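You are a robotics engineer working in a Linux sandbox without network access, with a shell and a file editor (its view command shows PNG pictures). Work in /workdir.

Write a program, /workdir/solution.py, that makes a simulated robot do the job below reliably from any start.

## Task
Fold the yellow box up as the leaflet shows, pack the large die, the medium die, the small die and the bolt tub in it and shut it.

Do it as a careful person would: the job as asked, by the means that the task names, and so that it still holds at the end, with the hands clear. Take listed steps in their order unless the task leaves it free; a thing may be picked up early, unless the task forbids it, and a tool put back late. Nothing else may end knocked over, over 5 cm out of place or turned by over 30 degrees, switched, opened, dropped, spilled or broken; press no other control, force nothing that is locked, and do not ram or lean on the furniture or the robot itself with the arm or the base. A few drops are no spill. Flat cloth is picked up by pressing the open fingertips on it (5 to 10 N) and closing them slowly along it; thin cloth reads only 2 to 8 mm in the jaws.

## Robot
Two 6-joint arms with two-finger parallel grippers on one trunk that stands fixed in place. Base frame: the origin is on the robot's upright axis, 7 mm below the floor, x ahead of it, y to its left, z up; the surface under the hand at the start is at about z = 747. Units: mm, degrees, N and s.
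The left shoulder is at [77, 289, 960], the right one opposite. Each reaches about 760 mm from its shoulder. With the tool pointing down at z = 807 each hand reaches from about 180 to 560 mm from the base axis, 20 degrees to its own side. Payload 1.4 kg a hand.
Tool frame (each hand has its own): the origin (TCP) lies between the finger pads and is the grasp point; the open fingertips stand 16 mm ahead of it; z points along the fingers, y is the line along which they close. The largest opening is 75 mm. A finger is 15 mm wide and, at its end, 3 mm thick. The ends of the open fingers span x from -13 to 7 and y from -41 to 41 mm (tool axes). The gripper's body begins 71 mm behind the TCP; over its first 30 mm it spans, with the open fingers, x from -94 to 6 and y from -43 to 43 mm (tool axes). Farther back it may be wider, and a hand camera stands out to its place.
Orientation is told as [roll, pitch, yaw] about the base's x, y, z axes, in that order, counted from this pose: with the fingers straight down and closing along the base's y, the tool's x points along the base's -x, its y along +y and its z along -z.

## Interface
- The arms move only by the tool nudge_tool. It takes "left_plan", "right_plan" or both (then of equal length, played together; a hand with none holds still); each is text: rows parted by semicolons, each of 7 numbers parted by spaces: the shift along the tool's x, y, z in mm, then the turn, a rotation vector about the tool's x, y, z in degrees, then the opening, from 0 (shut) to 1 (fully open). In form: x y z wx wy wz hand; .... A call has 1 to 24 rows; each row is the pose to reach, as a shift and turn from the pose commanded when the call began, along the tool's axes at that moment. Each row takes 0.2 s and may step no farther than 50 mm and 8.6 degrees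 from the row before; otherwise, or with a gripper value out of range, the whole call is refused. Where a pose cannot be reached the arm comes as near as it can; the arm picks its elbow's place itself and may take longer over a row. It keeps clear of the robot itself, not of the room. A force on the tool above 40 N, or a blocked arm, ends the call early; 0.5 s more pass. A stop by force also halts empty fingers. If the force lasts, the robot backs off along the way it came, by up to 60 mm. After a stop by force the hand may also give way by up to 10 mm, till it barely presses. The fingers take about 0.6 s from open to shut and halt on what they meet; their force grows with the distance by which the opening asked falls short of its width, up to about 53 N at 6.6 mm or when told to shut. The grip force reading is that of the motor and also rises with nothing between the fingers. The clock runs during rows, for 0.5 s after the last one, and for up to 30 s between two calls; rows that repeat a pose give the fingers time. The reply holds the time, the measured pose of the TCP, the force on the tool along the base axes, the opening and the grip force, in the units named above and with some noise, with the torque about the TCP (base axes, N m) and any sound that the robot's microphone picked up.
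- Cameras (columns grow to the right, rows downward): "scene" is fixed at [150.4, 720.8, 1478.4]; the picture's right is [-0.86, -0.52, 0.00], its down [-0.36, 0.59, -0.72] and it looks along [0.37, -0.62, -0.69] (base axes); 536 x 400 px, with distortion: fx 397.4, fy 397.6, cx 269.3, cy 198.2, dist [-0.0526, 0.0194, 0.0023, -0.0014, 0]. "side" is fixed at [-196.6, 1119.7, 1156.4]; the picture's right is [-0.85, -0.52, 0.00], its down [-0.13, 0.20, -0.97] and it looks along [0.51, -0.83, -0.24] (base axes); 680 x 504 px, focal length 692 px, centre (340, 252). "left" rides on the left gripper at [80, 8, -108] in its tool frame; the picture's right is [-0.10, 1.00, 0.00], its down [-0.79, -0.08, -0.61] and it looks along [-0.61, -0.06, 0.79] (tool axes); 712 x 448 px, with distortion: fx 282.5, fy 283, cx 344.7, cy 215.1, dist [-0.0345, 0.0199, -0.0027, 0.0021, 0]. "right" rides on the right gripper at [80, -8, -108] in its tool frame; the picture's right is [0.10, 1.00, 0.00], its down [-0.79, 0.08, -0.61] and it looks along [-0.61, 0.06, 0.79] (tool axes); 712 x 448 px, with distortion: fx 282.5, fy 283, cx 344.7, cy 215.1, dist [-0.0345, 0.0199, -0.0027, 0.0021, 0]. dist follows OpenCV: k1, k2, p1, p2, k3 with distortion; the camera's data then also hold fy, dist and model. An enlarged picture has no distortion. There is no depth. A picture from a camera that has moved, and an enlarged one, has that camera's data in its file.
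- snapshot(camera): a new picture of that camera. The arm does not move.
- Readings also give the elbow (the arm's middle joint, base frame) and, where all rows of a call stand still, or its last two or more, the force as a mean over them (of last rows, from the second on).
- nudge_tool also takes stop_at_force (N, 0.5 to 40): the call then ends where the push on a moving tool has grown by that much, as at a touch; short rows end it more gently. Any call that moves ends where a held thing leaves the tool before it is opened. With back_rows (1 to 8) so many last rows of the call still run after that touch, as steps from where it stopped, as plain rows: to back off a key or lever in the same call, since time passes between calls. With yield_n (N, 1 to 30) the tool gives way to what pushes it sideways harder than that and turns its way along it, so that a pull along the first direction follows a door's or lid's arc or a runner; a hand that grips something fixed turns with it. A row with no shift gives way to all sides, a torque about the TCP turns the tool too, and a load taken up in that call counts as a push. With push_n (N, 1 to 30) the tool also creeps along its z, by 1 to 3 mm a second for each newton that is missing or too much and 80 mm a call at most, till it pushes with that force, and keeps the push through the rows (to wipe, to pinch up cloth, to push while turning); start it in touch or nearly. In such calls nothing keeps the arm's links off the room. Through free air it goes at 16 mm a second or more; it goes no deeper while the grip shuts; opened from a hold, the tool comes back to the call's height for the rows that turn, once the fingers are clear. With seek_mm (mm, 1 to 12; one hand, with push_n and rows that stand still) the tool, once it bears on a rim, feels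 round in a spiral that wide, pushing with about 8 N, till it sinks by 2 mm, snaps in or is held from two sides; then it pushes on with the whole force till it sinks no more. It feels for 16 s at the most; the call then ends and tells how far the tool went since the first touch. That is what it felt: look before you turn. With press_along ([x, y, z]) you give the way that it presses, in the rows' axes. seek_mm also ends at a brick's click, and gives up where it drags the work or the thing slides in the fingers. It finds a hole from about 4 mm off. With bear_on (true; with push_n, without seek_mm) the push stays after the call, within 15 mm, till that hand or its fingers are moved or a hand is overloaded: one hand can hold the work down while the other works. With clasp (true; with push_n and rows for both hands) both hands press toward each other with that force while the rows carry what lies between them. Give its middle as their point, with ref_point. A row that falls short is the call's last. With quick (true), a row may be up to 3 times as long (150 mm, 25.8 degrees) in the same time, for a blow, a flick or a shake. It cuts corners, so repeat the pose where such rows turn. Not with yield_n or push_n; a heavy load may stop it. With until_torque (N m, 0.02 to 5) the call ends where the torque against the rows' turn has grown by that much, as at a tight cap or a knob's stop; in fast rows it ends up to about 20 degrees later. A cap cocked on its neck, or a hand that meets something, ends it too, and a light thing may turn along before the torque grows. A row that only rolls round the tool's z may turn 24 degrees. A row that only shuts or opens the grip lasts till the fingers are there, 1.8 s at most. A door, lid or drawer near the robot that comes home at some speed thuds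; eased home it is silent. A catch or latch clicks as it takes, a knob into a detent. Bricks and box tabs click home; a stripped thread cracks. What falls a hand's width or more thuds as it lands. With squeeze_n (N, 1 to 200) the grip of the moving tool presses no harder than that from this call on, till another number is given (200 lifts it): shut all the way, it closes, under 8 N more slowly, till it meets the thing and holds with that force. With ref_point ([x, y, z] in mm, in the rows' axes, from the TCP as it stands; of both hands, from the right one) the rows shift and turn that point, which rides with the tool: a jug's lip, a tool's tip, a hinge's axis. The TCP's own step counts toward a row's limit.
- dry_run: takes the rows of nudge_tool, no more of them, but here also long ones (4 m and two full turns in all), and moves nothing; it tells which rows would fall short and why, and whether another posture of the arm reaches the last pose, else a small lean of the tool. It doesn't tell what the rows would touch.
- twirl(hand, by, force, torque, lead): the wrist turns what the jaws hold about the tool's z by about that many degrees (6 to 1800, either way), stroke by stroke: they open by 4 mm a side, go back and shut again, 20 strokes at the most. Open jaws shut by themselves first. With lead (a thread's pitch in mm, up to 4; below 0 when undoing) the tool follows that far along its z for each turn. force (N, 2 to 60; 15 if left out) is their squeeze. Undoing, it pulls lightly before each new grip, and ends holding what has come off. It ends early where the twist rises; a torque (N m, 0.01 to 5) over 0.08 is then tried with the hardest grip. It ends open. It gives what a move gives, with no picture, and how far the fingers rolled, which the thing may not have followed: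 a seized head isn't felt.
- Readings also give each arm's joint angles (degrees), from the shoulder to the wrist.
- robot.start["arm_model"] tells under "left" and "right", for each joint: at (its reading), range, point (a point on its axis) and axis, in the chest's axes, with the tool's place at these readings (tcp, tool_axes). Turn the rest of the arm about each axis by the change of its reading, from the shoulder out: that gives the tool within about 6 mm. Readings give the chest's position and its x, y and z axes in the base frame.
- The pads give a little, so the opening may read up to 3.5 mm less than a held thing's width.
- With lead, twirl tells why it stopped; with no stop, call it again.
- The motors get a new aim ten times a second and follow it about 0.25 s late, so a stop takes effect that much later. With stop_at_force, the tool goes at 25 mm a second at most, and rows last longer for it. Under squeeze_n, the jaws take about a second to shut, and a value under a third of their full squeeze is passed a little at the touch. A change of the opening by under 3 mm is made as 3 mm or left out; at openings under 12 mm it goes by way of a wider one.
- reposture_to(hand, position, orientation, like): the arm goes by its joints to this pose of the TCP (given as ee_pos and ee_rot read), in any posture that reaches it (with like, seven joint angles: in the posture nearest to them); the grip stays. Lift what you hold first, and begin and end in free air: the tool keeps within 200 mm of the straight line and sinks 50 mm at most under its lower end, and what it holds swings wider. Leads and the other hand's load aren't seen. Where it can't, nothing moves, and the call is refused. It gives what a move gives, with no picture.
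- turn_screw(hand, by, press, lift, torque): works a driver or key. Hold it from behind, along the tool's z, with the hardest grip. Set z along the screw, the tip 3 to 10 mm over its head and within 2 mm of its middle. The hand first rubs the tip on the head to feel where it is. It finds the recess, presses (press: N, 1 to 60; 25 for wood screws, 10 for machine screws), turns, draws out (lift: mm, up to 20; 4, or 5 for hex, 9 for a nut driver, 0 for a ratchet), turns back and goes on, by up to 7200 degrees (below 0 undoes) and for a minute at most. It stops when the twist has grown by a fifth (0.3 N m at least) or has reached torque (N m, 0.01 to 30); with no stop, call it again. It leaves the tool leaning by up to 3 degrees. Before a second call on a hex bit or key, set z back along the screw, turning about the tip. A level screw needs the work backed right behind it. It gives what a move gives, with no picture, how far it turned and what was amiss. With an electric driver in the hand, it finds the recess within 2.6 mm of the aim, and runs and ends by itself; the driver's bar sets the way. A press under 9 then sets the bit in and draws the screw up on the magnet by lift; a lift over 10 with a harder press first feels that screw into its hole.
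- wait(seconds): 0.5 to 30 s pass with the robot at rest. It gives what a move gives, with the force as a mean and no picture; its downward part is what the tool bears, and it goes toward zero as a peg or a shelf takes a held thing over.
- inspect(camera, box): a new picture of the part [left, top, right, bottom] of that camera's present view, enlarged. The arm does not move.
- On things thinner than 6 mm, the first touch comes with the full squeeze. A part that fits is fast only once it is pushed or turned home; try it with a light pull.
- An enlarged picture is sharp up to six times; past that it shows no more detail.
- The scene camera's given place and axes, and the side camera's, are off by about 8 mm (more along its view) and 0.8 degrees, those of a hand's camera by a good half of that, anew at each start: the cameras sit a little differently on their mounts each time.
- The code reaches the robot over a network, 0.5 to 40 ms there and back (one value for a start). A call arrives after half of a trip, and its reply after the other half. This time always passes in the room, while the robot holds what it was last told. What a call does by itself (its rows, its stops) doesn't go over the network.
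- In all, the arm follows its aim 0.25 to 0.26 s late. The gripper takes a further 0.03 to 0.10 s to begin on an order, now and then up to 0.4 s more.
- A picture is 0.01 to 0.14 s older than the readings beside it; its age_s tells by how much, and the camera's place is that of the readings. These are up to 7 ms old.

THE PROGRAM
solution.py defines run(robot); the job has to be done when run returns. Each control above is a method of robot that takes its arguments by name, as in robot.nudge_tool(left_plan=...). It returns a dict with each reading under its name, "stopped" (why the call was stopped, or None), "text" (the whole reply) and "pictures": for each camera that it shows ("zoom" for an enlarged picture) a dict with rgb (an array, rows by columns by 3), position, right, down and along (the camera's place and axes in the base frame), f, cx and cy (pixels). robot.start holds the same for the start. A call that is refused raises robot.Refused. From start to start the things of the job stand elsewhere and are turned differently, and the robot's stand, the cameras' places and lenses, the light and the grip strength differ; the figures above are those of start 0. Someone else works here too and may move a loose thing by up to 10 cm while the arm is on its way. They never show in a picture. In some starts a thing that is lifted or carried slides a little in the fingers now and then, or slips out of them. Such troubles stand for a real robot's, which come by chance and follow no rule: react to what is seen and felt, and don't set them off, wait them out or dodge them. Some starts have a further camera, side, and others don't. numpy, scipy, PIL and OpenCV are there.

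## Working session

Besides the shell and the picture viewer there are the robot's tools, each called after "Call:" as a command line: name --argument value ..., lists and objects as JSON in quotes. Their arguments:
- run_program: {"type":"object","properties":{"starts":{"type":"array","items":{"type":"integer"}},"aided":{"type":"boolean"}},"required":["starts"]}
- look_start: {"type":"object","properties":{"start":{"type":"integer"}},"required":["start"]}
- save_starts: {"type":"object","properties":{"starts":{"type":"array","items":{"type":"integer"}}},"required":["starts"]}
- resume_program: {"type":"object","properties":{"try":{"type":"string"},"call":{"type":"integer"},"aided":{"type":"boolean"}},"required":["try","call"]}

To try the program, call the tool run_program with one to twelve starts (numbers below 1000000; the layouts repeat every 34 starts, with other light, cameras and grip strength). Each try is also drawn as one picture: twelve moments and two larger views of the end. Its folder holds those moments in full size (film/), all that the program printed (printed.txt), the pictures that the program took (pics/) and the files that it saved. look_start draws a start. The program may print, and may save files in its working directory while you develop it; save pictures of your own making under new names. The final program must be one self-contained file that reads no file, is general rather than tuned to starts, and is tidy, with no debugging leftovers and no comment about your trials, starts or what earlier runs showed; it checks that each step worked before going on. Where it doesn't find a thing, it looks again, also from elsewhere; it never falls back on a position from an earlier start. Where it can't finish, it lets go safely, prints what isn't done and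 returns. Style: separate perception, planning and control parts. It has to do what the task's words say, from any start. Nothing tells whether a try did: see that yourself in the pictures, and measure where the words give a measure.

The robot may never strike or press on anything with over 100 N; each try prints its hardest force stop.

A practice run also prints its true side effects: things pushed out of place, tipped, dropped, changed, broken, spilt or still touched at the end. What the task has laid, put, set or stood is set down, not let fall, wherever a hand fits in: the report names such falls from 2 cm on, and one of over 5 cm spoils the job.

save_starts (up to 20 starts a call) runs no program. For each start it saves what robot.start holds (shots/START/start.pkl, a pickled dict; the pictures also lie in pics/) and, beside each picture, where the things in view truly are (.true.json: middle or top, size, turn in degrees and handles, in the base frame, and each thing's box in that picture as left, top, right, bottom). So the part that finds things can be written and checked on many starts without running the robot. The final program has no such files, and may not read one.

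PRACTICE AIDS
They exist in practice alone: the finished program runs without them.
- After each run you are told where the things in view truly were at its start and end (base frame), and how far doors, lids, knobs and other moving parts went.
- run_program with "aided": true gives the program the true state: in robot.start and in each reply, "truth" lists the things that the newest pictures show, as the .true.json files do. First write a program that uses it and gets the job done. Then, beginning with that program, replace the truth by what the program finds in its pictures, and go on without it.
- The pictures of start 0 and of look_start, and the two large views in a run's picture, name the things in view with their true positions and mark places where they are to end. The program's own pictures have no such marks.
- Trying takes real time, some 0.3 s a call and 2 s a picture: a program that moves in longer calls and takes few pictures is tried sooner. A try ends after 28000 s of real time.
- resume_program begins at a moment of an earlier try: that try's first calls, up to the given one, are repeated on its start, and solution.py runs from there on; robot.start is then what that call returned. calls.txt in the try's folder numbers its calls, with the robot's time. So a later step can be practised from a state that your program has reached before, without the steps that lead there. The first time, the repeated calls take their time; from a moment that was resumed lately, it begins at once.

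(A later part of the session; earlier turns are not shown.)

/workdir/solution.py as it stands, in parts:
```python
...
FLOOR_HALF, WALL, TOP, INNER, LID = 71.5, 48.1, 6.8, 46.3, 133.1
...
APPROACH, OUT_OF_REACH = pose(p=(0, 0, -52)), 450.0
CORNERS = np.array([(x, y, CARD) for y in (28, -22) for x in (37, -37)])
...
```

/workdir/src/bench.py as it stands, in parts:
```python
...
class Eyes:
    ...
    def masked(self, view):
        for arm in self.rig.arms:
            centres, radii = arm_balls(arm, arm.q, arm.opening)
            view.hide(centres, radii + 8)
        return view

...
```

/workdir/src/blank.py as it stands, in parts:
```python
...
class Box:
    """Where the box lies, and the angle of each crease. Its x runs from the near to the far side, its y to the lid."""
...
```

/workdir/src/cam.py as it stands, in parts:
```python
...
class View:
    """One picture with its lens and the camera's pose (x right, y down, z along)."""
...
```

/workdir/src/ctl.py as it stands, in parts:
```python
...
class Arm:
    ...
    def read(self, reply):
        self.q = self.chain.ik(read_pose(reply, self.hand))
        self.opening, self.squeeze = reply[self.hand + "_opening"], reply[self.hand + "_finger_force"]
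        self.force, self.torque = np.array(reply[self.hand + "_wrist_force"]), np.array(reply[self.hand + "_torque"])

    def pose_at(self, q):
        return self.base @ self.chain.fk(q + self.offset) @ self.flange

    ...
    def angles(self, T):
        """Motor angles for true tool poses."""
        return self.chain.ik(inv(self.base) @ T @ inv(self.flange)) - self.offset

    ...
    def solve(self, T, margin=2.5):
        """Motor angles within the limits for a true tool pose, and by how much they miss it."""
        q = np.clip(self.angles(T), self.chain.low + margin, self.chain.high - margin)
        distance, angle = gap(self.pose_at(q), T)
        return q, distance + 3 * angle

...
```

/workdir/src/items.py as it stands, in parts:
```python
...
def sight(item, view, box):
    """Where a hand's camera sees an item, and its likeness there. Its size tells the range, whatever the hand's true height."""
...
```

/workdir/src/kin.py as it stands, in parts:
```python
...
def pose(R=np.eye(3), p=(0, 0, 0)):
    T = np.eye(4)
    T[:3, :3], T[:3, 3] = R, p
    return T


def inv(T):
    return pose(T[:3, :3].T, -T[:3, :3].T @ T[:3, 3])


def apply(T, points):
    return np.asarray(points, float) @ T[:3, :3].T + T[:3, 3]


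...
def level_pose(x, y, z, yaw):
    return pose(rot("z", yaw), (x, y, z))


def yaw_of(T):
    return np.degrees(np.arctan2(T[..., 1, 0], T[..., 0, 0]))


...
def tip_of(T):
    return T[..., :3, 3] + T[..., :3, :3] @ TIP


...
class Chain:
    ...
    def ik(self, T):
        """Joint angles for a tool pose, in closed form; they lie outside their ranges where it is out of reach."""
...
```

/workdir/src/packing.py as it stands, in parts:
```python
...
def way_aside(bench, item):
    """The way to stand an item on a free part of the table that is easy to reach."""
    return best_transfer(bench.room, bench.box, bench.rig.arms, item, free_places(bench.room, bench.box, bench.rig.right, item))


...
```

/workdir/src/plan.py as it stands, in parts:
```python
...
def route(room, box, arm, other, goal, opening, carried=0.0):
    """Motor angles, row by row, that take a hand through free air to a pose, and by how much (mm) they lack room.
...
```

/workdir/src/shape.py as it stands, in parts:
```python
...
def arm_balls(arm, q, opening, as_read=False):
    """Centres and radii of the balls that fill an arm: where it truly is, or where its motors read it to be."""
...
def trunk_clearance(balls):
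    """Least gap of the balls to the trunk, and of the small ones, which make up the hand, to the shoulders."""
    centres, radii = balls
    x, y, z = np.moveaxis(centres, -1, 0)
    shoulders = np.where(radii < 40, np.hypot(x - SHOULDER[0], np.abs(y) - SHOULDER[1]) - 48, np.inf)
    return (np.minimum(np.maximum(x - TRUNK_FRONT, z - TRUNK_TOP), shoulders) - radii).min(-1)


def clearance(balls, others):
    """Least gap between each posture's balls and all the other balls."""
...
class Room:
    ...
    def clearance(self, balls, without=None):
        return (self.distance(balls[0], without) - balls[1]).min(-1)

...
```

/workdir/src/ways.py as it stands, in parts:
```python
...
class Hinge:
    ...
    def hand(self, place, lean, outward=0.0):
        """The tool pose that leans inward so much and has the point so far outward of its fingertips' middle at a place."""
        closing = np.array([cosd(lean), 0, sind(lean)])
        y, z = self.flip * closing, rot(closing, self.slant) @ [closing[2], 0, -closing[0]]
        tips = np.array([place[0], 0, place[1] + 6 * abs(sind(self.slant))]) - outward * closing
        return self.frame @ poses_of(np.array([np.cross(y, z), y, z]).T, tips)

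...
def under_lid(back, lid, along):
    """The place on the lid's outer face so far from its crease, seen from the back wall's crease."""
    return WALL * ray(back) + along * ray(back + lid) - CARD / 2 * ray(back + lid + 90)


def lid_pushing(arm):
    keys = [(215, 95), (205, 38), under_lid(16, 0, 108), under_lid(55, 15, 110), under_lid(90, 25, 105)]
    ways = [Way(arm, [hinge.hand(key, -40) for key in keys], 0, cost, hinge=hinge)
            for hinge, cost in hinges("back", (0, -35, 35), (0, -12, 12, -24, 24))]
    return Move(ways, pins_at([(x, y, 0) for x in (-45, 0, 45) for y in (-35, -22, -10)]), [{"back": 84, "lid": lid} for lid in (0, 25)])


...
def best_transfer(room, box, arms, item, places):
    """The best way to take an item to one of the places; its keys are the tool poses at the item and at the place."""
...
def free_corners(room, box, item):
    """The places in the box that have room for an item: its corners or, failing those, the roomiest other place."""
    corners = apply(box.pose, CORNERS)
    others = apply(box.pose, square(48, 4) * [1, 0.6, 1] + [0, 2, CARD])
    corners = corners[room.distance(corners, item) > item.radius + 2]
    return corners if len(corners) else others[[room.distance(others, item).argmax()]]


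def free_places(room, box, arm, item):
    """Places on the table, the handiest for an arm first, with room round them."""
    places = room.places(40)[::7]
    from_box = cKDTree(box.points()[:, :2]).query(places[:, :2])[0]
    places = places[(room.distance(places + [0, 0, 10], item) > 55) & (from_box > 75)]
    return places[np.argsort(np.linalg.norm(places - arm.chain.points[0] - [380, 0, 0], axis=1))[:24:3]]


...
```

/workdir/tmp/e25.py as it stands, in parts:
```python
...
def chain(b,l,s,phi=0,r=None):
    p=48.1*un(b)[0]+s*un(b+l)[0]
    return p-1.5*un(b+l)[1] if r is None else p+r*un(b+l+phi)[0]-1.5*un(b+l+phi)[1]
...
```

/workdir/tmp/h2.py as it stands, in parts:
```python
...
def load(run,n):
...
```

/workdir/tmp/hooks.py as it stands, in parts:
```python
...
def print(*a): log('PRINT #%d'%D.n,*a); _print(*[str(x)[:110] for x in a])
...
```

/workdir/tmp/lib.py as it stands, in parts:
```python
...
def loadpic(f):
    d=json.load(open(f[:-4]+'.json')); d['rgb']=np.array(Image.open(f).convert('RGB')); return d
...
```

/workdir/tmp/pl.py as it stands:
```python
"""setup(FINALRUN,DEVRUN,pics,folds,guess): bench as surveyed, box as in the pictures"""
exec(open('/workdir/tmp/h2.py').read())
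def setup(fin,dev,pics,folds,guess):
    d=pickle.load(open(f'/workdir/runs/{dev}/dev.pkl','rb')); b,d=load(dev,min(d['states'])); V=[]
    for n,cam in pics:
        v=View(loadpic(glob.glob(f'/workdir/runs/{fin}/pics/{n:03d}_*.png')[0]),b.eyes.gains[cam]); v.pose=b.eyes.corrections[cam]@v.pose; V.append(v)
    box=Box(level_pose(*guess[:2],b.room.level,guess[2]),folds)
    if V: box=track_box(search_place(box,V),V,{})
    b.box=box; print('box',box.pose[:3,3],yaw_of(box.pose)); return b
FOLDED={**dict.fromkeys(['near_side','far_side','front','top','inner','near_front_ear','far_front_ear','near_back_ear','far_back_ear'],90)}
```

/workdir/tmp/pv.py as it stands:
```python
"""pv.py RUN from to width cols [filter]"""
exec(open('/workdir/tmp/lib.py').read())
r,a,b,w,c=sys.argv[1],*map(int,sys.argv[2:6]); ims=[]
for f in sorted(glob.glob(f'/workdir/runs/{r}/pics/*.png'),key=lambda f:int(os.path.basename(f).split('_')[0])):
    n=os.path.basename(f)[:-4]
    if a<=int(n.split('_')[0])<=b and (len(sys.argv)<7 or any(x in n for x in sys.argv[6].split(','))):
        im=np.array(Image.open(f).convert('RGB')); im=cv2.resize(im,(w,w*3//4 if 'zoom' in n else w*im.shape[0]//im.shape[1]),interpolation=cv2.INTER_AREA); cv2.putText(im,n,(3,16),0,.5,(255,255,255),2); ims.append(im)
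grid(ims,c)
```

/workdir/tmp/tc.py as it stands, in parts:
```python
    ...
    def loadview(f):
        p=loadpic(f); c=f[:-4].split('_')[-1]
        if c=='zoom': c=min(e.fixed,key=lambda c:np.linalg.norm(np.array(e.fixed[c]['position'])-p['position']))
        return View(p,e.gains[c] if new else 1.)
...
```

View /workdir/tmp/m.png

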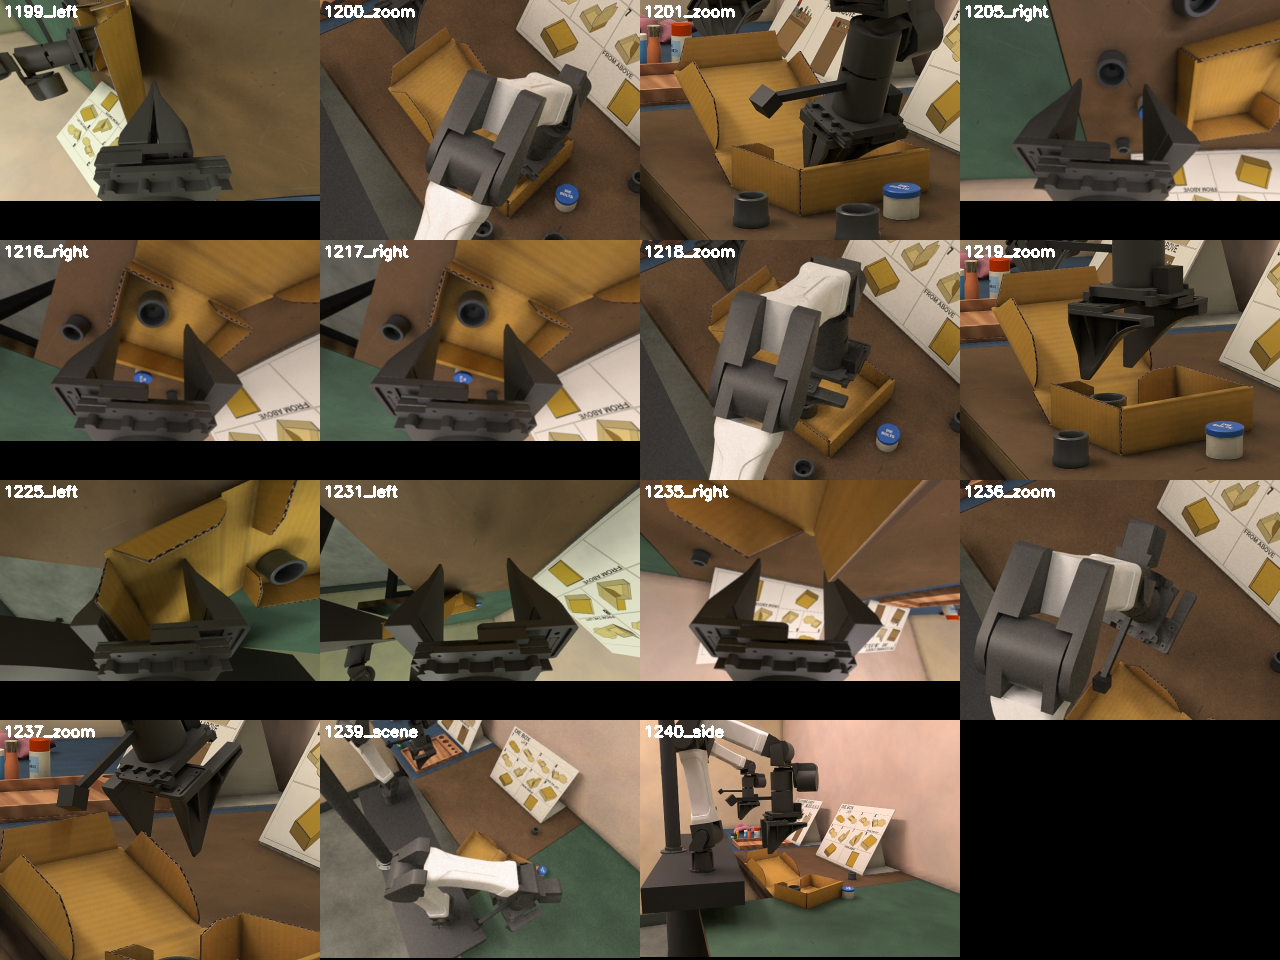

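```bash
cd /workdir; cat > tmp/a.py <<'E'
exec(open('/workdir/tmp/pl.py').read())
search_place=lambda b,v:b
F='158_start634'
d=pickle.load(open('/workdir/runs/159_start634/dev.pkl','rb')); b,d=load('159_start634',min(d['states']))
def hv(n,arm):
    v=View(loadpic(glob.glob(f'/workdir/runs/{F}/pics/{n}_*.png')[0])); arm.q=arm.q_aim=arm.chain.ik(v.pose@inv(arm.stated_mount)); return arm.pose
L,R=b.rig.arms
print('R over die',tip_of(hv(1217,R))); goal=hv(1225,L); T=hv(1199,L); print('goal',tip_of(goal),goal[:3,2],'start',tip_of(T),T[:3,2],T[:3,1])
best=[]
for w in lid_pushing(L).ways:
    P=T@inv(w.hinge.hand(under_lid(35,0,LID+25),-40))
    if P[2,2]>.99: print(w.hinge.along,w.hinge.slant,P[:3,3],yaw_of(P),apply(P,CORNERS[1])); best.append(P)
P=min(best,key=lambda P:np.linalg.norm((apply(P,CORNERS[1])-tip_of(R.pose))[:2]))
R.q_aim=R.angles(b.rests['right'])
for back,lid in ((30,5),(36,7),(42,10)):
  box=Box(level_pose(*P[:2,3],b.room.level,yaw_of(P)),{**FOLDED,'far_wing':92,'near_wing':92,'flap':55,'back':back,'lid':lid})
  try: L.aim=T
  except Exception: pass
  rows,lack=route(b.room,box,L,R,goal,56); B=arm_balls(L,rows,56); print(lack,len(rows),'\nbox',box.clearance(B).round(),'\ntrunk',trunk_clearance(B).round(),'\nz',np.array([tip_of(L.pose_at(q))[2]-b.room.level for q in rows]).round())
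b.box=box; it=b.room.items[1]; b.room.items[0].place=apply(box.pose,CORNERS[1])
for a in (L,R): print(a.hand,best_transfer(b.room,box,[a],it,free_corners(b.room,box,it)).cost,best_transfer(b.room,box,[a],it,free_places(b.room,box,R,it)).cost)
E
python tmp/a.py; sed -n 1,48p src/shape.py; grep -n "def hand_balls" -B12 -A50 src/kin.py
```

```text
R over die [384.5  53.8 799.2]
goal [323.1 -68.3 793.9] [ 0. -0. -1.] start [344.9 267.4 854. ] [ 0.2 -0.6 -0.8] [-0.3  0.7 -0.6]
0 0 [428.8  41.2 735.6] 20.419327892245157 [384.4  54.5 738.7]
-35 0 [461.6  53.4 735.5] 20.419327892245157 [417.2  66.7 738.6]
35 0 [396.   28.9 735.7] 20.419327892245157 [351.6  42.3 738.8]
-3.0 37 
box [ 5. 15. 26. 38. 46. 56. 64. 65. 65. 65. 65. 65. 65. 65. 65. 65. 60. 48. 46. 40. 32. 29. 24. 23. 33. 56. 63. 65. 65. 62. 60. 60. 63. 65. 59. 49. 49.] 
trunk [57. 57. 57. 57. 57. 57. 57. 57. 57. 57. 57. 57. 57. 57. 57. 57. 57. 57. 57. 57. 57. 57. 57. 57. 57. 57. 57. 57. 57. 57. 57. 57. 57. 42. 37. 37. 37.] 
z [113. 108. 104. 101.  98.  96.  96.  96.  97.  98. 101. 103. 107. 110. 110. 110. 110. 110. 110. 110. 110. 110. 110. 110. 110. 110. 110. 110. 110. 110. 110. 110. 110. 110.  84.  59.  59.]
-3.0 41 
box [14. 24. 28. 36. 46. 58. 65. 65. 65. 65. 65. 65. 65. 65. 65. 65. 65. 65. 65. 65. 65. 58. 55. 46. 37. 43. 57. 65. 65. 65. 65. 65. 65. 65. 65. 65. 65. 65. 59. 49. 49.] 
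trunk [57. 57. 57. 57. 57. 57. 57. 57. 57. 57. 57. 57. 57. 57. 57. 57. 57. 57. 57. 57. 57. 57. 57. 57. 57. 57. 57. 57. 57. 57. 57. 57. 57. 57. 57. 57. 57. 41. 38. 37. 37.] 
z [139. 160. 156. 152. 148. 146. 145. 144. 144. 144. 146. 148. 150. 153. 157. 160. 160. 160. 160. 160. 160. 160. 160. 160. 160. 160. 160. 160. 160. 160. 160. 160. 160. 160. 160. 160. 134. 109.  84.
  59.  59.]
-5.7045879032965985 41 
box [32. 38. 46. 55. 64. 65. 65. 65. 65. 65. 65. 65. 65. 65. 65. 65. 65. 65. 65. 65. 54. 44. 37. 36. 27. 24. 38. 59. 65. 65. 65. 65. 65. 65. 65. 65. 65. 65. 59. 49. 49.] 
trunk [57. 57. 57. 57. 57. 57. 57. 57. 57. 57. 57. 57. 57. 57. 57. 57. 57. 57. 57. 57. 57. 57. 57. 57. 57. 57. 57. 57. 57. 57. 57. 57. 57. 57. 57. 57. 57. 41. 38. 37. 37.] 
z [139. 160. 156. 152. 148. 146. 145. 144. 144. 144. 146. 148. 150. 153. 157. 160. 160. 160. 160. 160. 160. 160. 160. 160. 160. 160. 160. 160. 160. 160. 160. 160. 160. 160. 160. 160. 134. 109.  84.
  59.  59.]
left 1.9212538447560153e-07 6.5
right 2.410654057617621 0.016547676452060806
TRUNK_FRONT, TRUNK_TOP, SHOULDER = 183.0, 858.0, (77.0, 289.0)
FINGER_SECTIONS = ((14.5, -6, 3), (3, -15, 4.5), (-9, -26, 6.5), (-23, -43, 12), (-37, -64, 18), (-52, -90, 24))


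def hand_balls(opening, hand):
    """The gripper as balls (x, y, z, radius) in the tool frame."""
    fingers = [(x, s * (opening + thick) / 2, z, thick / 2) for s in (-1, 1) for z, back, thick in FINGER_SECTIONS
               for x in np.linspace(6 - thick / 2, back + thick / 2, 2 + int(-back / 20))]
    body = [(x, y, -72, 13) for x in (-83, -58, -32, -6) for y in (-28, 0, 28)]
    motor = [(-43, 0, z, 28) for z in (-100, -125, -150, -175)]
    camera = [(x, 0, -125, 8) for x in (0, 25, 50)] + [(80, 8 if hand == "left" else -8, -120, 17)]
    return np.array(fingers + body + motor + camera, float)


def arm_balls(arm, q, opening, as_read=False):
    """Centres and radii of the balls that fill an arm: where it truly is, or where its motors read it to be."""
    chain = arm.chain
    F = chain.frames(q if as_read else q + arm.offset)
    shoulder, elbow, wrist, swivel = (turned(F[i][..., :3, :3], chain.points[i]) + F[i][..., :3, 3] for i in (1, 2, 3, 4))
    links = [swivel, (swivel + wrist) / 2, wrist] + [wrist + (elbow - wrist) * s for s in np.linspace(0.15, 1, 7)]
    links += [elbow + (shoulder - elbow) * s for s in np.linspace(0.2, 1, 5)]
    hand, T = hand_balls(opening, arm.hand), F[-1] @ chain.tool
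    centres = hand[:, :3] @ np.swapaxes(T[..., :3, :3], -1, -2) + T[..., None, :3, 3]
    return np.concatenate([centres, np.stack(links, -2)], -2), np.r_[hand[:, 3], 47, 44, 55, [45] * 12]


def trunk_clearance(balls):
    """Least gap of the balls to the trunk, and of the small ones, which make up the hand, to the shoulders."""
    centres, radii = balls
    x, y, z = np.moveaxis(centres, -1, 0)
    shoulders = np.where(radii < 40, np.hypot(x - SHOULDER[0], np.abs(y) - SHOULDER[1]) - 48, np.inf)
    return (np.minimum(np.maximum(x - TRUNK_FRONT, z - TRUNK_TOP), shoulders) - radii).min(-1)


def clearance(balls, others):
    """Least gap between each posture's balls and all the other balls."""
    (a, ra), (b, rb) = balls, others
    b, rb = b.reshape(-1, 3).astype(np.float32), np.broadcast_to(rb, b.shape[:-1]).ravel().astype(np.float32)
    a = a.astype(np.float32)
    squared = (a * a).sum(-1)[..., None] - 2 * a @ b.T + (b * b).sum(-1)
    return ((np.sqrt(np.abs(squared)) - rb).min(-1) - ra).min(-1)


def arm_clearance(arm, q, opening, other, other_q, other_opening):
    """Gap between postures of one arm and all given postures of the other, both truly and as the robot reckons it."""
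    return np.minimum(*(clearance(arm_balls(arm, q, opening, as_read), arm_balls(other, other_q, other_opening, as_read))
                        for as_read in (False, True)))
```

View /workdir/runs/158_start660/film.png

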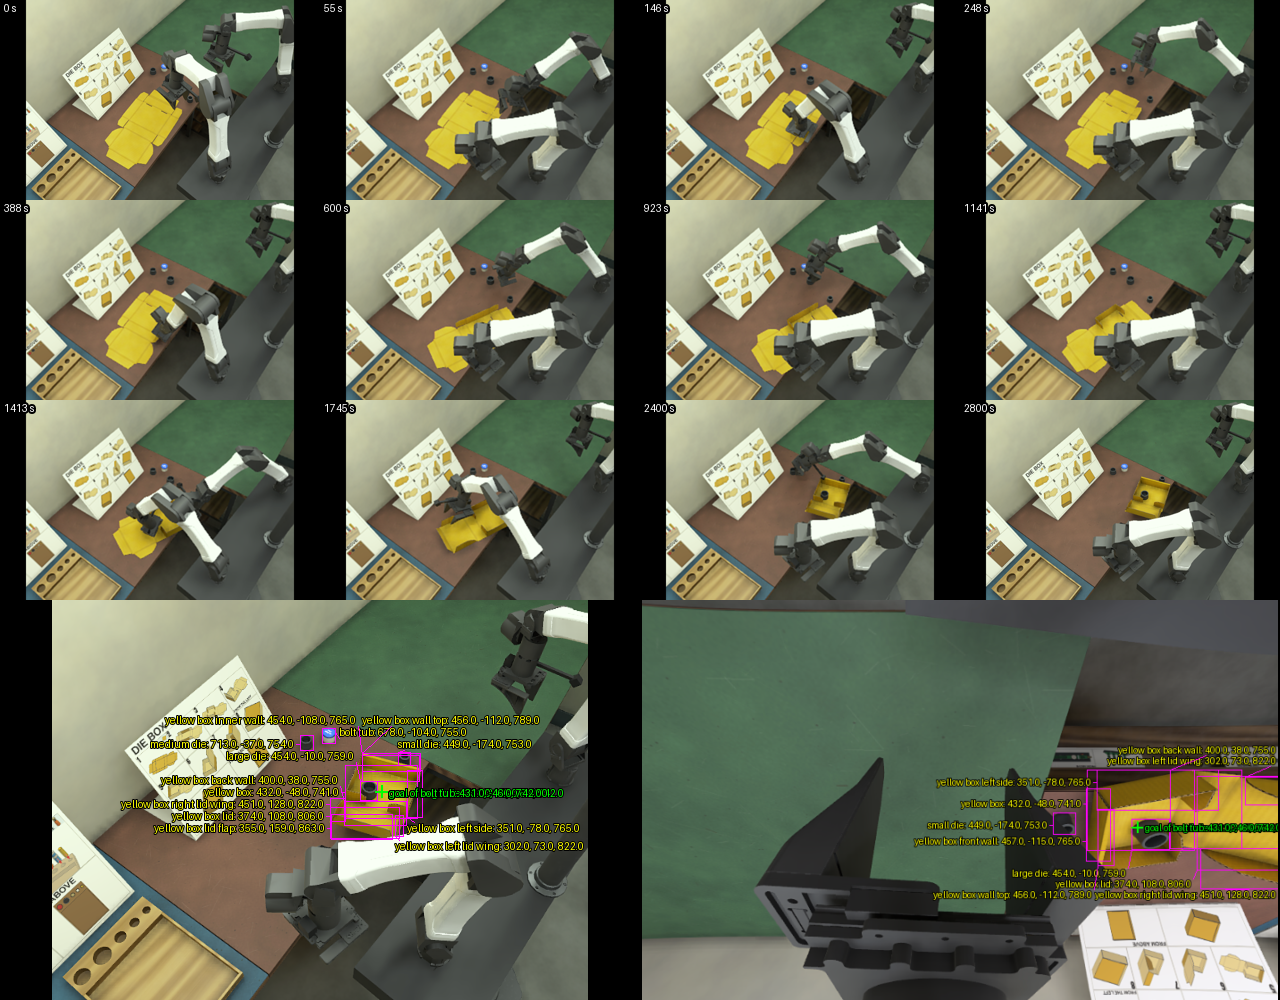

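```bash
cd /workdir; cat src/items.py; sed -n '/def solve/,/^    def [a-z]*(/p' src/ctl.py | head -30; sed -n '/    def go/,/def settle/p' src/ctl.py; cat runs/158_start660/printed.txt; ls runs/158_start635/pics | sort -n | grep png | tail -32 | sed 's/.png//' | tr '\n' ' '; python tmp/pv.py 158_start635 90 400 255 5 right,zoom
```

```text
ITEM_PROFILES = {"large die": ((23, 0), (23, 11), (20.7, 33)), "medium die": ((19.5, 0), (19.5, 10), (17.2, 30)),
                 "small die": ((17, 0), (17, 10), (14.7, 28)), "bolt tub": ((19, 0), (20, 24), (20, 31))}
BORES = {"large die": 16.4, "medium die": 12.9, "small die": 10.3}
ITEM_SEEN = 0.5


class Item:
    """A round thing to pack: rings of (radius, height) give its shape, and its place is the middle of its foot."""

    def __init__(self, name):
        self.name, self.profile, self.place = name, np.array(ITEM_PROFILES[name], float), None
        self.radius, self.height = self.profile.max(0)
        self.lidded, self.ring = name not in BORES, BORES.get(name, 17.0)
        self.weight = 0.5 if self.lidded else self.radius ** 2 * self.height / 8000
        self.shifts, self.failures = 0, []

    def outline(self, places, eye):
        """Points round its outline at each of these places, as seen from the eye, and their outward normals."""
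        sight = unit(places + [0, 0, self.height / 2] - eye)[:, None]
        side, turns = unit(np.cross(sight, [0, 0, 1])), np.arange(9, 360, 18)[:, None]
        normals = side * cosd(turns) + np.cross(side, sight) * sind(turns)
        level = normals * [1, 1, 0]
        rings = self.profile[(np.stack([np.linalg.norm(level, axis=-1), normals[..., 2]], -1) @ self.profile.T).argmax(-1)]
        return places[:, None] + unit(level) * rings[..., :1] + [0, 0, 1] * rings[..., 1:], normals


def glow(colours):
    """How warm and bright colours are: the table and the card have more of it than the things to pack."""
    logs = np.log(colours + 10)
    return (logs[..., 0] - logs[..., 2]) / 0.3 + logs.mean(-1) / 0.5


def item_scores(item, places, views, box, slack):
    """For each place: how much (up to 1) the views look like the item within slack (mm) of it, and how sharp its outline is."""
    sums, weights = np.zeros((2, len(places))), np.full(len(places), 1.0)
    frames = np.array(list(box.panels.values()))
    for view in views:
        eye, near = view.pose[:3, 3], view.sees(places + [0, 0, item.height])
        points, normals = item.outline(places[near], eye)
        grain = np.maximum(np.linalg.norm(places[near] - eye, axis=1) / view.f[0], 0.6)[:, None]
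        inside, inner, outer, outside = (sample(view.smooth, view.project(points + normals * step[..., None]))
                                         for step in (-slack - grain, -0.8 * grain, 0.8 * grain, slack + grain))
        tops, outward = places[near, None] + [0, 0, item.height], unit(normals * [1, 1, 0])
        margin = 0.6 + 0.6 * grain[..., None]
        rim, middle = (sample(view.smooth, view.project(tops + outward * (item.ring + step))) for step in (margin, -margin))
        bore = np.log((rim + 10) / (middle + 10)).mean(-1) * (not item.lidded)
        blue = (middle[..., 2] > 1.35 * middle[..., 0] + 25).mean(1, keepdims=True)
        if item.lidded:
            likeness = np.tanh(np.linalg.norm(outside - inside, axis=-1) / 40) * np.minimum(2 * blue, 1)
        else:
            likeness = 0.75 * np.tanh(glow(outside) - glow(inside)) + 0.25 * np.tanh(5 * bore)
            likeness *= (1 - blue) * (yellowness(inside) < 35) * (inside.min(-1) < 150)
        sharpness = np.tanh(np.linalg.norm(np.log((outer + 10) / (inner + 10)), axis=-1)) + 2 * np.tanh(bore)
        uncovered = card_met(frames, eye, (points - slack * normals).reshape(-1, 3)).min(1).reshape(-1, points.shape[1]) > -3
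        shown = view.sees(points + slack * normals) & uncovered
        sums[:, near] += (np.array([likeness, sharpness]) * shown / grain).sum(-1)
        weights[near] += ((0.2 + 0.8 * shown) * shown.any(1, keepdims=True) / grain).sum(1)
    return sums / weights


def square(reach, step):
    return np.array(list(product(np.arange(-reach, reach + 0.1, step), np.arange(-reach, reach + 0.1, step), [0])))


def pinpoint(item, near, views, box):
    """The place near a guess at which the views show the item best, with its likeness and sharpness there."""
    for offsets, weights in ((square(12, 3), (1, 0.5)), (square(3, 1), (0.3, 1)), (square(1, 0.5), (0.3, 1))):
        scores = item_scores(item, near + offsets, views, box, 2.5)
        best = (weights @ scores).argmax()
        near = near + offsets[best]
    return near, *scores[:, best]


def sight(item, view, box):
    """Where a hand's camera sees an item, and its likeness there. Its size tells the range, whatever the hand's true height."""
    place = pinpoint(item, pinpoint(item, item.place, [view], box)[0], [view], box)[0]
    away = unit(place + [0, 0, item.height / 2] - view.pose[:3, 3])
    offsets = (square(2, 0.5) + np.arange(-16, 17, 2)[:, None, None] * away).reshape(-1, 3)
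    likeness, sharpness = item_scores(item, place + offsets, [view], box, 2.5)
    best = (0.3 * likeness + sharpness - (offsets[:, 2] / 16) ** 2).argmax()
    return place + offsets[best], likeness[best]


def find_items(items, places, views, box):
    """Looks for the items among these places, and tells those of a kind apart by size; gives the places of those found."""
    found = {}
    for kind in filter(None, ([item for item in items if item.lidded == lidded] for lidded in (False, True))):
        scores, fits = item_scores(kind[len(kind) // 2], places, views, box, 4.5)[0], []
        while scores.max(initial=0) > 0.6 * ITEM_SEEN and len(fits) < len(kind) + 3:
            fits.append([pinpoint(item, places[scores.argmax()], views, box) for item in kind])
            scores[np.linalg.norm(places - places[scores.argmax()], axis=1) < 36] = 0
        kept = []
        for fit in sorted(fits, key=lambda fit: -max(likeness for _, likeness, _ in fit)):
            apart = all(np.linalg.norm(fit[0][0] - other[0][0]) > 30 for other in kept)
            if apart and len(kept) < len(kind) and max(likeness for _, likeness, _ in fit) > ITEM_SEEN:
                kept.append(fit)
        sharpness = np.array([[each[2] for each in fit] for fit in kept]).reshape(-1, len(kind))
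        found.update({kind[i]: kept[k][i][0] for k, i in zip(*linear_sum_assignment(-sharpness))})
    return found
    def solve(self, T, margin=2.5):
        """Motor angles within the limits for a true tool pose, and by how much they miss it."""
        q = np.clip(self.angles(T), self.chain.low + margin, self.chain.high - margin)
        distance, angle = gap(self.pose_at(q), T)
        return q, distance + 3 * angle

    def give(self, q, load):
    def go(self, paths, speed=100.0, **options):
        """Moves each arm through its waypoints; the arms reach waypoints of the same number together."""
        paths = {arm: [s if isinstance(s, Step) else Step(s) for s in (path if isinstance(path, list) else [path])]
                 for arm, path in paths.items()}
        targets = {arm: [] for arm in paths}
        last = {arm: (arm.aim, arm.q_aim, arm.grip, arm.load) for arm in paths}
        for k in range(max(map(len, paths.values()))):
            goals = {arm: path[min(k, len(path) - 1)] for arm, path in paths.items()}
            gaps = [(*gap(last[arm][0], goal.T), np.linalg.norm((goal.load - last[arm][3])[:3])) for arm, goal in goals.items()]
            pace = min(goal.speed or speed for goal in goals.values())
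            swing = max(np.abs(arm.solve(goal.T)[0] - last[arm][1])[:4].max() for arm, goal in goals.items())
            count = int(np.ceil(max(max(d / min(0.2 * pace, 32), max(a, swing) / min(0.06 * pace, 6.5), f / 4, 0.1) for d, a, f in gaps)))
            for arm, goal in goals.items():
                T, q, grip, load = last[arm]
                new_grip = grip if goal.width is None else float(np.clip(goal.width / JAWS, 0, 1))
                for s in np.arange(1, count + 1) / count:
                    q, miss = arm.solve(blend(T, goal.T, s))
                    if miss > 6:
                        raise Hindered(f"the {arm.hand} hand falls {miss:.0f} mm short of its path")
                    targets[arm].append((q, grip + s * (new_grip - grip), load + s * (goal.load - load)))
                last[arm] = (goal.T, q, new_grip, goal.load)
        self.play(targets, **options)

    def play(self, targets, **options):
        """Plays rows of (motor angles, opening, load), with the sluggish wrist joints led a little."""
        rows = {}
        for arm, steps in targets.items():
            steps = steps + steps[-1:]
            angles = np.array([arm.q_aim] + [step[0] for step in steps + steps[-1:]])
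            ahead = (angles[2:] - angles[:-2]) / 2 * WRIST_DELAY
            rows[arm] = [(arm.command(q, load, lead), grip) for (q, grip, load), lead in zip(steps, ahead)]
        self.send(rows, **options)

    def settle(self, *arms, tolerance=1.2, rounds=4):
Trying again: the right hand falls 104 mm short of its path
Trying again: something is in the right hand's way
Trying again: the right hand falls 104 mm short of its path
Trying again: the right hand falls 103 mm short of its path
Trying again: the right hand falls 39 mm short of its path
Trying again: the right hand falls 104 mm short of its path
Trying again: the right hand falls 98 mm short of its path
Trying again: the right hand falls 105 mm short of its path
Not done: packing the box, shutting the box (the medium die is out of reach)
129_left 130_zoom 131_zoom 142_left 143_zoom 144_zoom 147_left 151_right 152_zoom 153_zoom 169_left 174_right 175_zoom 176_zoom 179_zoom 180_zoom 182_right 184_right 186_right 189_right 191_right 194_right 198_right 201_right 205_right 208_right 211_right 214_right 216_right 219_right 221_right 223_right 
```

View /workdir/tmp/m.png

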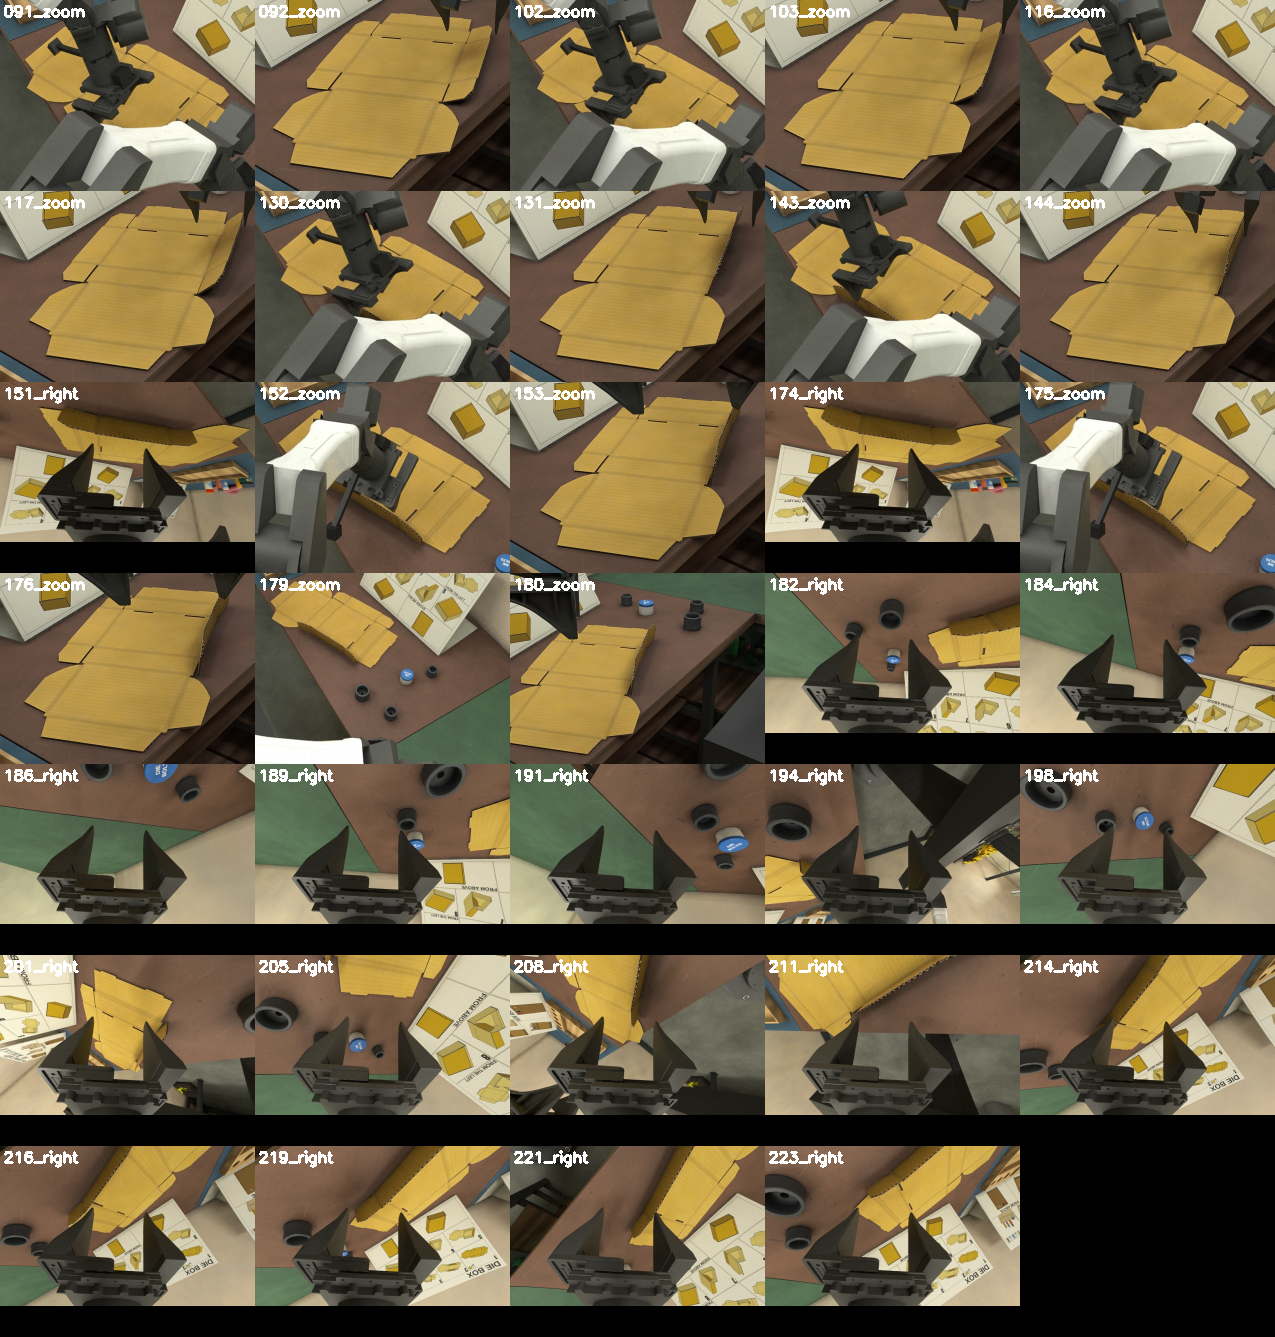

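```bash
cd /workdir; cat > tmp/a.py <<'E'
exec(open('/workdir/tmp/pl.py').read())
b=setup('158_start660','159_start660',[],{**FOLDED,'far_wing':92,'near_wing':92,'flap':55,'back':36,'lid':2},(437,-46,19))
L,R=b.rig.arms; I=b.room.items; I[0].place=apply(b.box.pose,CORNERS[0]); I[2].place[:2]=(452,-174); it=I[1]; print(it.place,I[3].place,R.chain.low,R.chain.high,R.offset)
for k in range(8):
    w=best_transfer(b.room,b.box,b.rig.arms,it,free_corners(b.room,b.box,it)); a=way_aside(b,it); x=a if a.cost<w.cost-6 else w; g=x.keys[0]; q=R.angles(g); B=arm_balls(R,q,x.opening)
    print('%.0f %.0f'%(w.cost,a.cost),x.arm.hand,g[:3,2],q,R.angles(g@APPROACH),'room %.0f'%b.room.clearance(B,it),[round(R.solve(pose(p=(d,d*.4,0))@g)[1]) for d in (5,10,15,20)],[round(R.solve(pose(p=(d,d*.4,0))@g@APPROACH)[1]) for d in (5,10,15,20)]); it.failures.append(x)
for f in sorted(glob.glob('/workdir/runs/158_start660/pics/*right.json'),key=lambda f:int(os.path.basename(f).split('_')[0]))[-60:]:
    v=loadview(f[:-4]+'png'); q=R.chain.ik(v.pose@inv(R.stated_mount)); T=R.pose_at(q)
    if tip_of(T)[0]>640: v=View(loadpic(f[:-4]+'png'),pickle.loads(zlib.decompress([*pickle.load(open('/workdir/runs/159_start660/dev.pkl','rb'))['states'].values()][0]))['gains']['right']); R.q=q; v.pose=T@R.mount; R.opening=65; s=sight(it,b.eyes.masked(v),b.box); print(os.path.basename(f),tip_of(T),q,s[0]-it.place,round(s[1],2))
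E
python tmp/a.py; grep -n "def ik" -A32 src/kin.py; grep -n "def angles" -A8 src/ctl.py;  grep -n "def slack" -A5 src/ctl.py
```

```text
box [437.  -46.  737.6] 19.0
[715.5 -38.5 737.6] [ 681.5 -104.   737.6] [-148.  -88.   21.  -88.    2. -118.] [173. 118. 175.  88. 178. 118.] [-0.5  0.3 -0.2  0.5 -0.3  1.5]
409 390 right [ 0.6  0.5 -0.6] [ 19.2  90.7  13.9  26.7  74.2 -15.6] [ 17.8  70.6  47.3  13.8  73.1 -16.7] room 4 [115, 118, 122, 126] [0, 0, 0, 60]
411 392 right [ 0.6  0.5 -0.6] [ 19.2  90.7  13.9  26.7  74.2 -15.6] [ 17.8  70.6  47.3  13.8  73.1 -16.7] room 4 [115, 118, 122, 126] [0, 0, 0, 60]
417 398 right [ 0.6  0.5 -0.6] [ 19.2  90.7  13.9  26.7  74.2 -15.6] [ 17.8  70.6  47.3  13.8  73.1 -16.7] room 4 [115, 118, 122, 126] [0, 0, 0, 60]
432 413 right [ 0.8  0.1 -0.6] [ 24.3  90.9  13.9  25.5 100.9   7.5] [ 25.3  68.5  51.8  10.1 101.6   8.1] room 0 [112, 116, 119, 123] [0, 0, 0, 0]
434 415 right [ 0.8  0.1 -0.6] [ 24.3  90.9  13.9  25.5 100.9   7.5] [ 25.3  68.5  51.8  10.1 101.6   8.1] room 0 [112, 116, 119, 123] [0, 0, 0, 0]
435 416 right [ 0.6  0.5 -0.6] [ 19.2  90.7  13.9  26.7  74.2 -15.6] [ 17.8  70.6  47.3  13.8  73.1 -16.7] room 4 [115, 118, 122, 126] [0, 0, 0, 60]
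440 421 right [ 0.8  0.1 -0.6] [ 24.3  90.9  13.9  25.5 100.9   7.5] [ 25.3  68.5  51.8  10.1 101.6   8.1] room 0 [112, 116, 119, 123] [0, 0, 0, 0]
458 439 right [ 0.8  0.1 -0.6] [ 24.3  90.9  13.9  25.5 100.9   7.5] [ 25.3  68.5  51.8  10.1 101.6   8.1] room 0 [112, 116, 119, 123] [0, 0, 0, 0]
1048_right.json [689.7 -60.2 779.9] [ 17.8  71.   46.9  14.   73.2 -16.6] [5.6 7.2 0.5] 0.75
1106_right.json [688.6 -58.  780.8] [ 17.9  70.8  47.   14.1  73.2 -16.4] [ 5.4  6.8 -1.5] 0.73
1137_right.json [683.6 -43.4 783.9] [ 25.3  68.6  51.2  10.3 101.5   7.5] [ 5.8  2.8 -1. ] 0.87
1168_right.json [688.5 -62.5 774.4] [ 17.6  71.2  47.5  13.7  73.2 -17.1] [8.1 4.4 0.8] 0.76
1200_right.json [682.8 -44.2 778.6] [ 25.3  68.9  51.8   9.6 101.5   8.1] [7.9 3.8 1.7] 0.82
1230_right.json [683.4 -43.7 781.1] [ 25.2  69.   50.9  10.5 101.4   8.4] [ 5.3  3.3 -1. ] 0.85
1259_right.json [682.8 -45.5 780.8] [ 25.2  68.7  51.7  10.1 101.6   8.6] [ 7.8  1.3 -1. ] 0.86
170:    def ik(self, T):
171-        """Joint angles for a tool pose, in closed form; they lie outside their ranges where it is out of reach."""
172-        a, p = self.axes, self.points
173-        G = T @ inv(self.tool)
174-        wrist = turned(G[..., :3, :3], self.wrist) + G[..., :3, 3] - p[0]
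175-        swing = angle_about(a[0], self.wrist - p[0], wrist)
176-        back = self.turn(0, -swing)
177-        R, wrist = back @ G[..., :3, :3], turned(back, wrist) + p[0]
178-        along, rest = turned(R, a[5]), angle_about(a[4], a[1], a[5])
179-        swivel = np.sign(rest) * np.degrees(np.arccos(np.clip(along @ a[1], -1, 1))) - rest
180-        pitch = angle_about(a[1], turned(self.turn(4, swivel), a[5]), along)
181-        roll = angle_about(a[5], a[4], turned(self.turn(4, -swivel) @ self.turn(1, -pitch) @ R, a[4]))
182-        plane = a[0] + 1j * np.cross(a[1], a[0])
183-        upper, fore = (p[2] - p[1]) @ plane, (p[3] - p[2]) @ plane
184-        span = (wrist - p[1]) @ plane - (self.wrist - p[3]) @ plane * np.exp(1j * np.radians(pitch))
185-        bend = np.arccos(np.clip((abs(span) ** 2 - abs(upper) ** 2 - abs(fore) ** 2) / (2 * abs(upper * fore)), -1, 1))
186-        elbow = np.sign(np.angle(fore / upper)) * bend - np.angle(fore / upper)
187-        shoulder, elbow = np.degrees([np.angle(span / (upper + fore * np.exp(1j * elbow))), elbow])
188-        q = self.home + np.stack([swing, shoulder, elbow, pitch - shoulder - elbow, swivel, roll], -1)
189-        return (q + 180) % 360 - 180
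57:    def angles(self, T):
58-        """Motor angles for true tool poses."""
59-        return self.chain.ik(inv(self.base) @ T @ inv(self.flange)) - self.offset
60-
61-    def slack(self, q):
62-        """Degrees left to the nearest joint limit."""
63-        return np.minimum(q - self.chain.low, self.chain.high - q).min(-1)
64-
65-    def solve(self, T, margin=2.5):
61:    def slack(self, q):
62-        """Degrees left to the nearest joint limit."""
63-        return np.minimum(q - self.chain.low, self.chain.high - q).min(-1)
64-
65-    def solve(self, T, margin=2.5):
66-        """Motor angles within the limits for a true tool pose, and by how much they miss it."""
```

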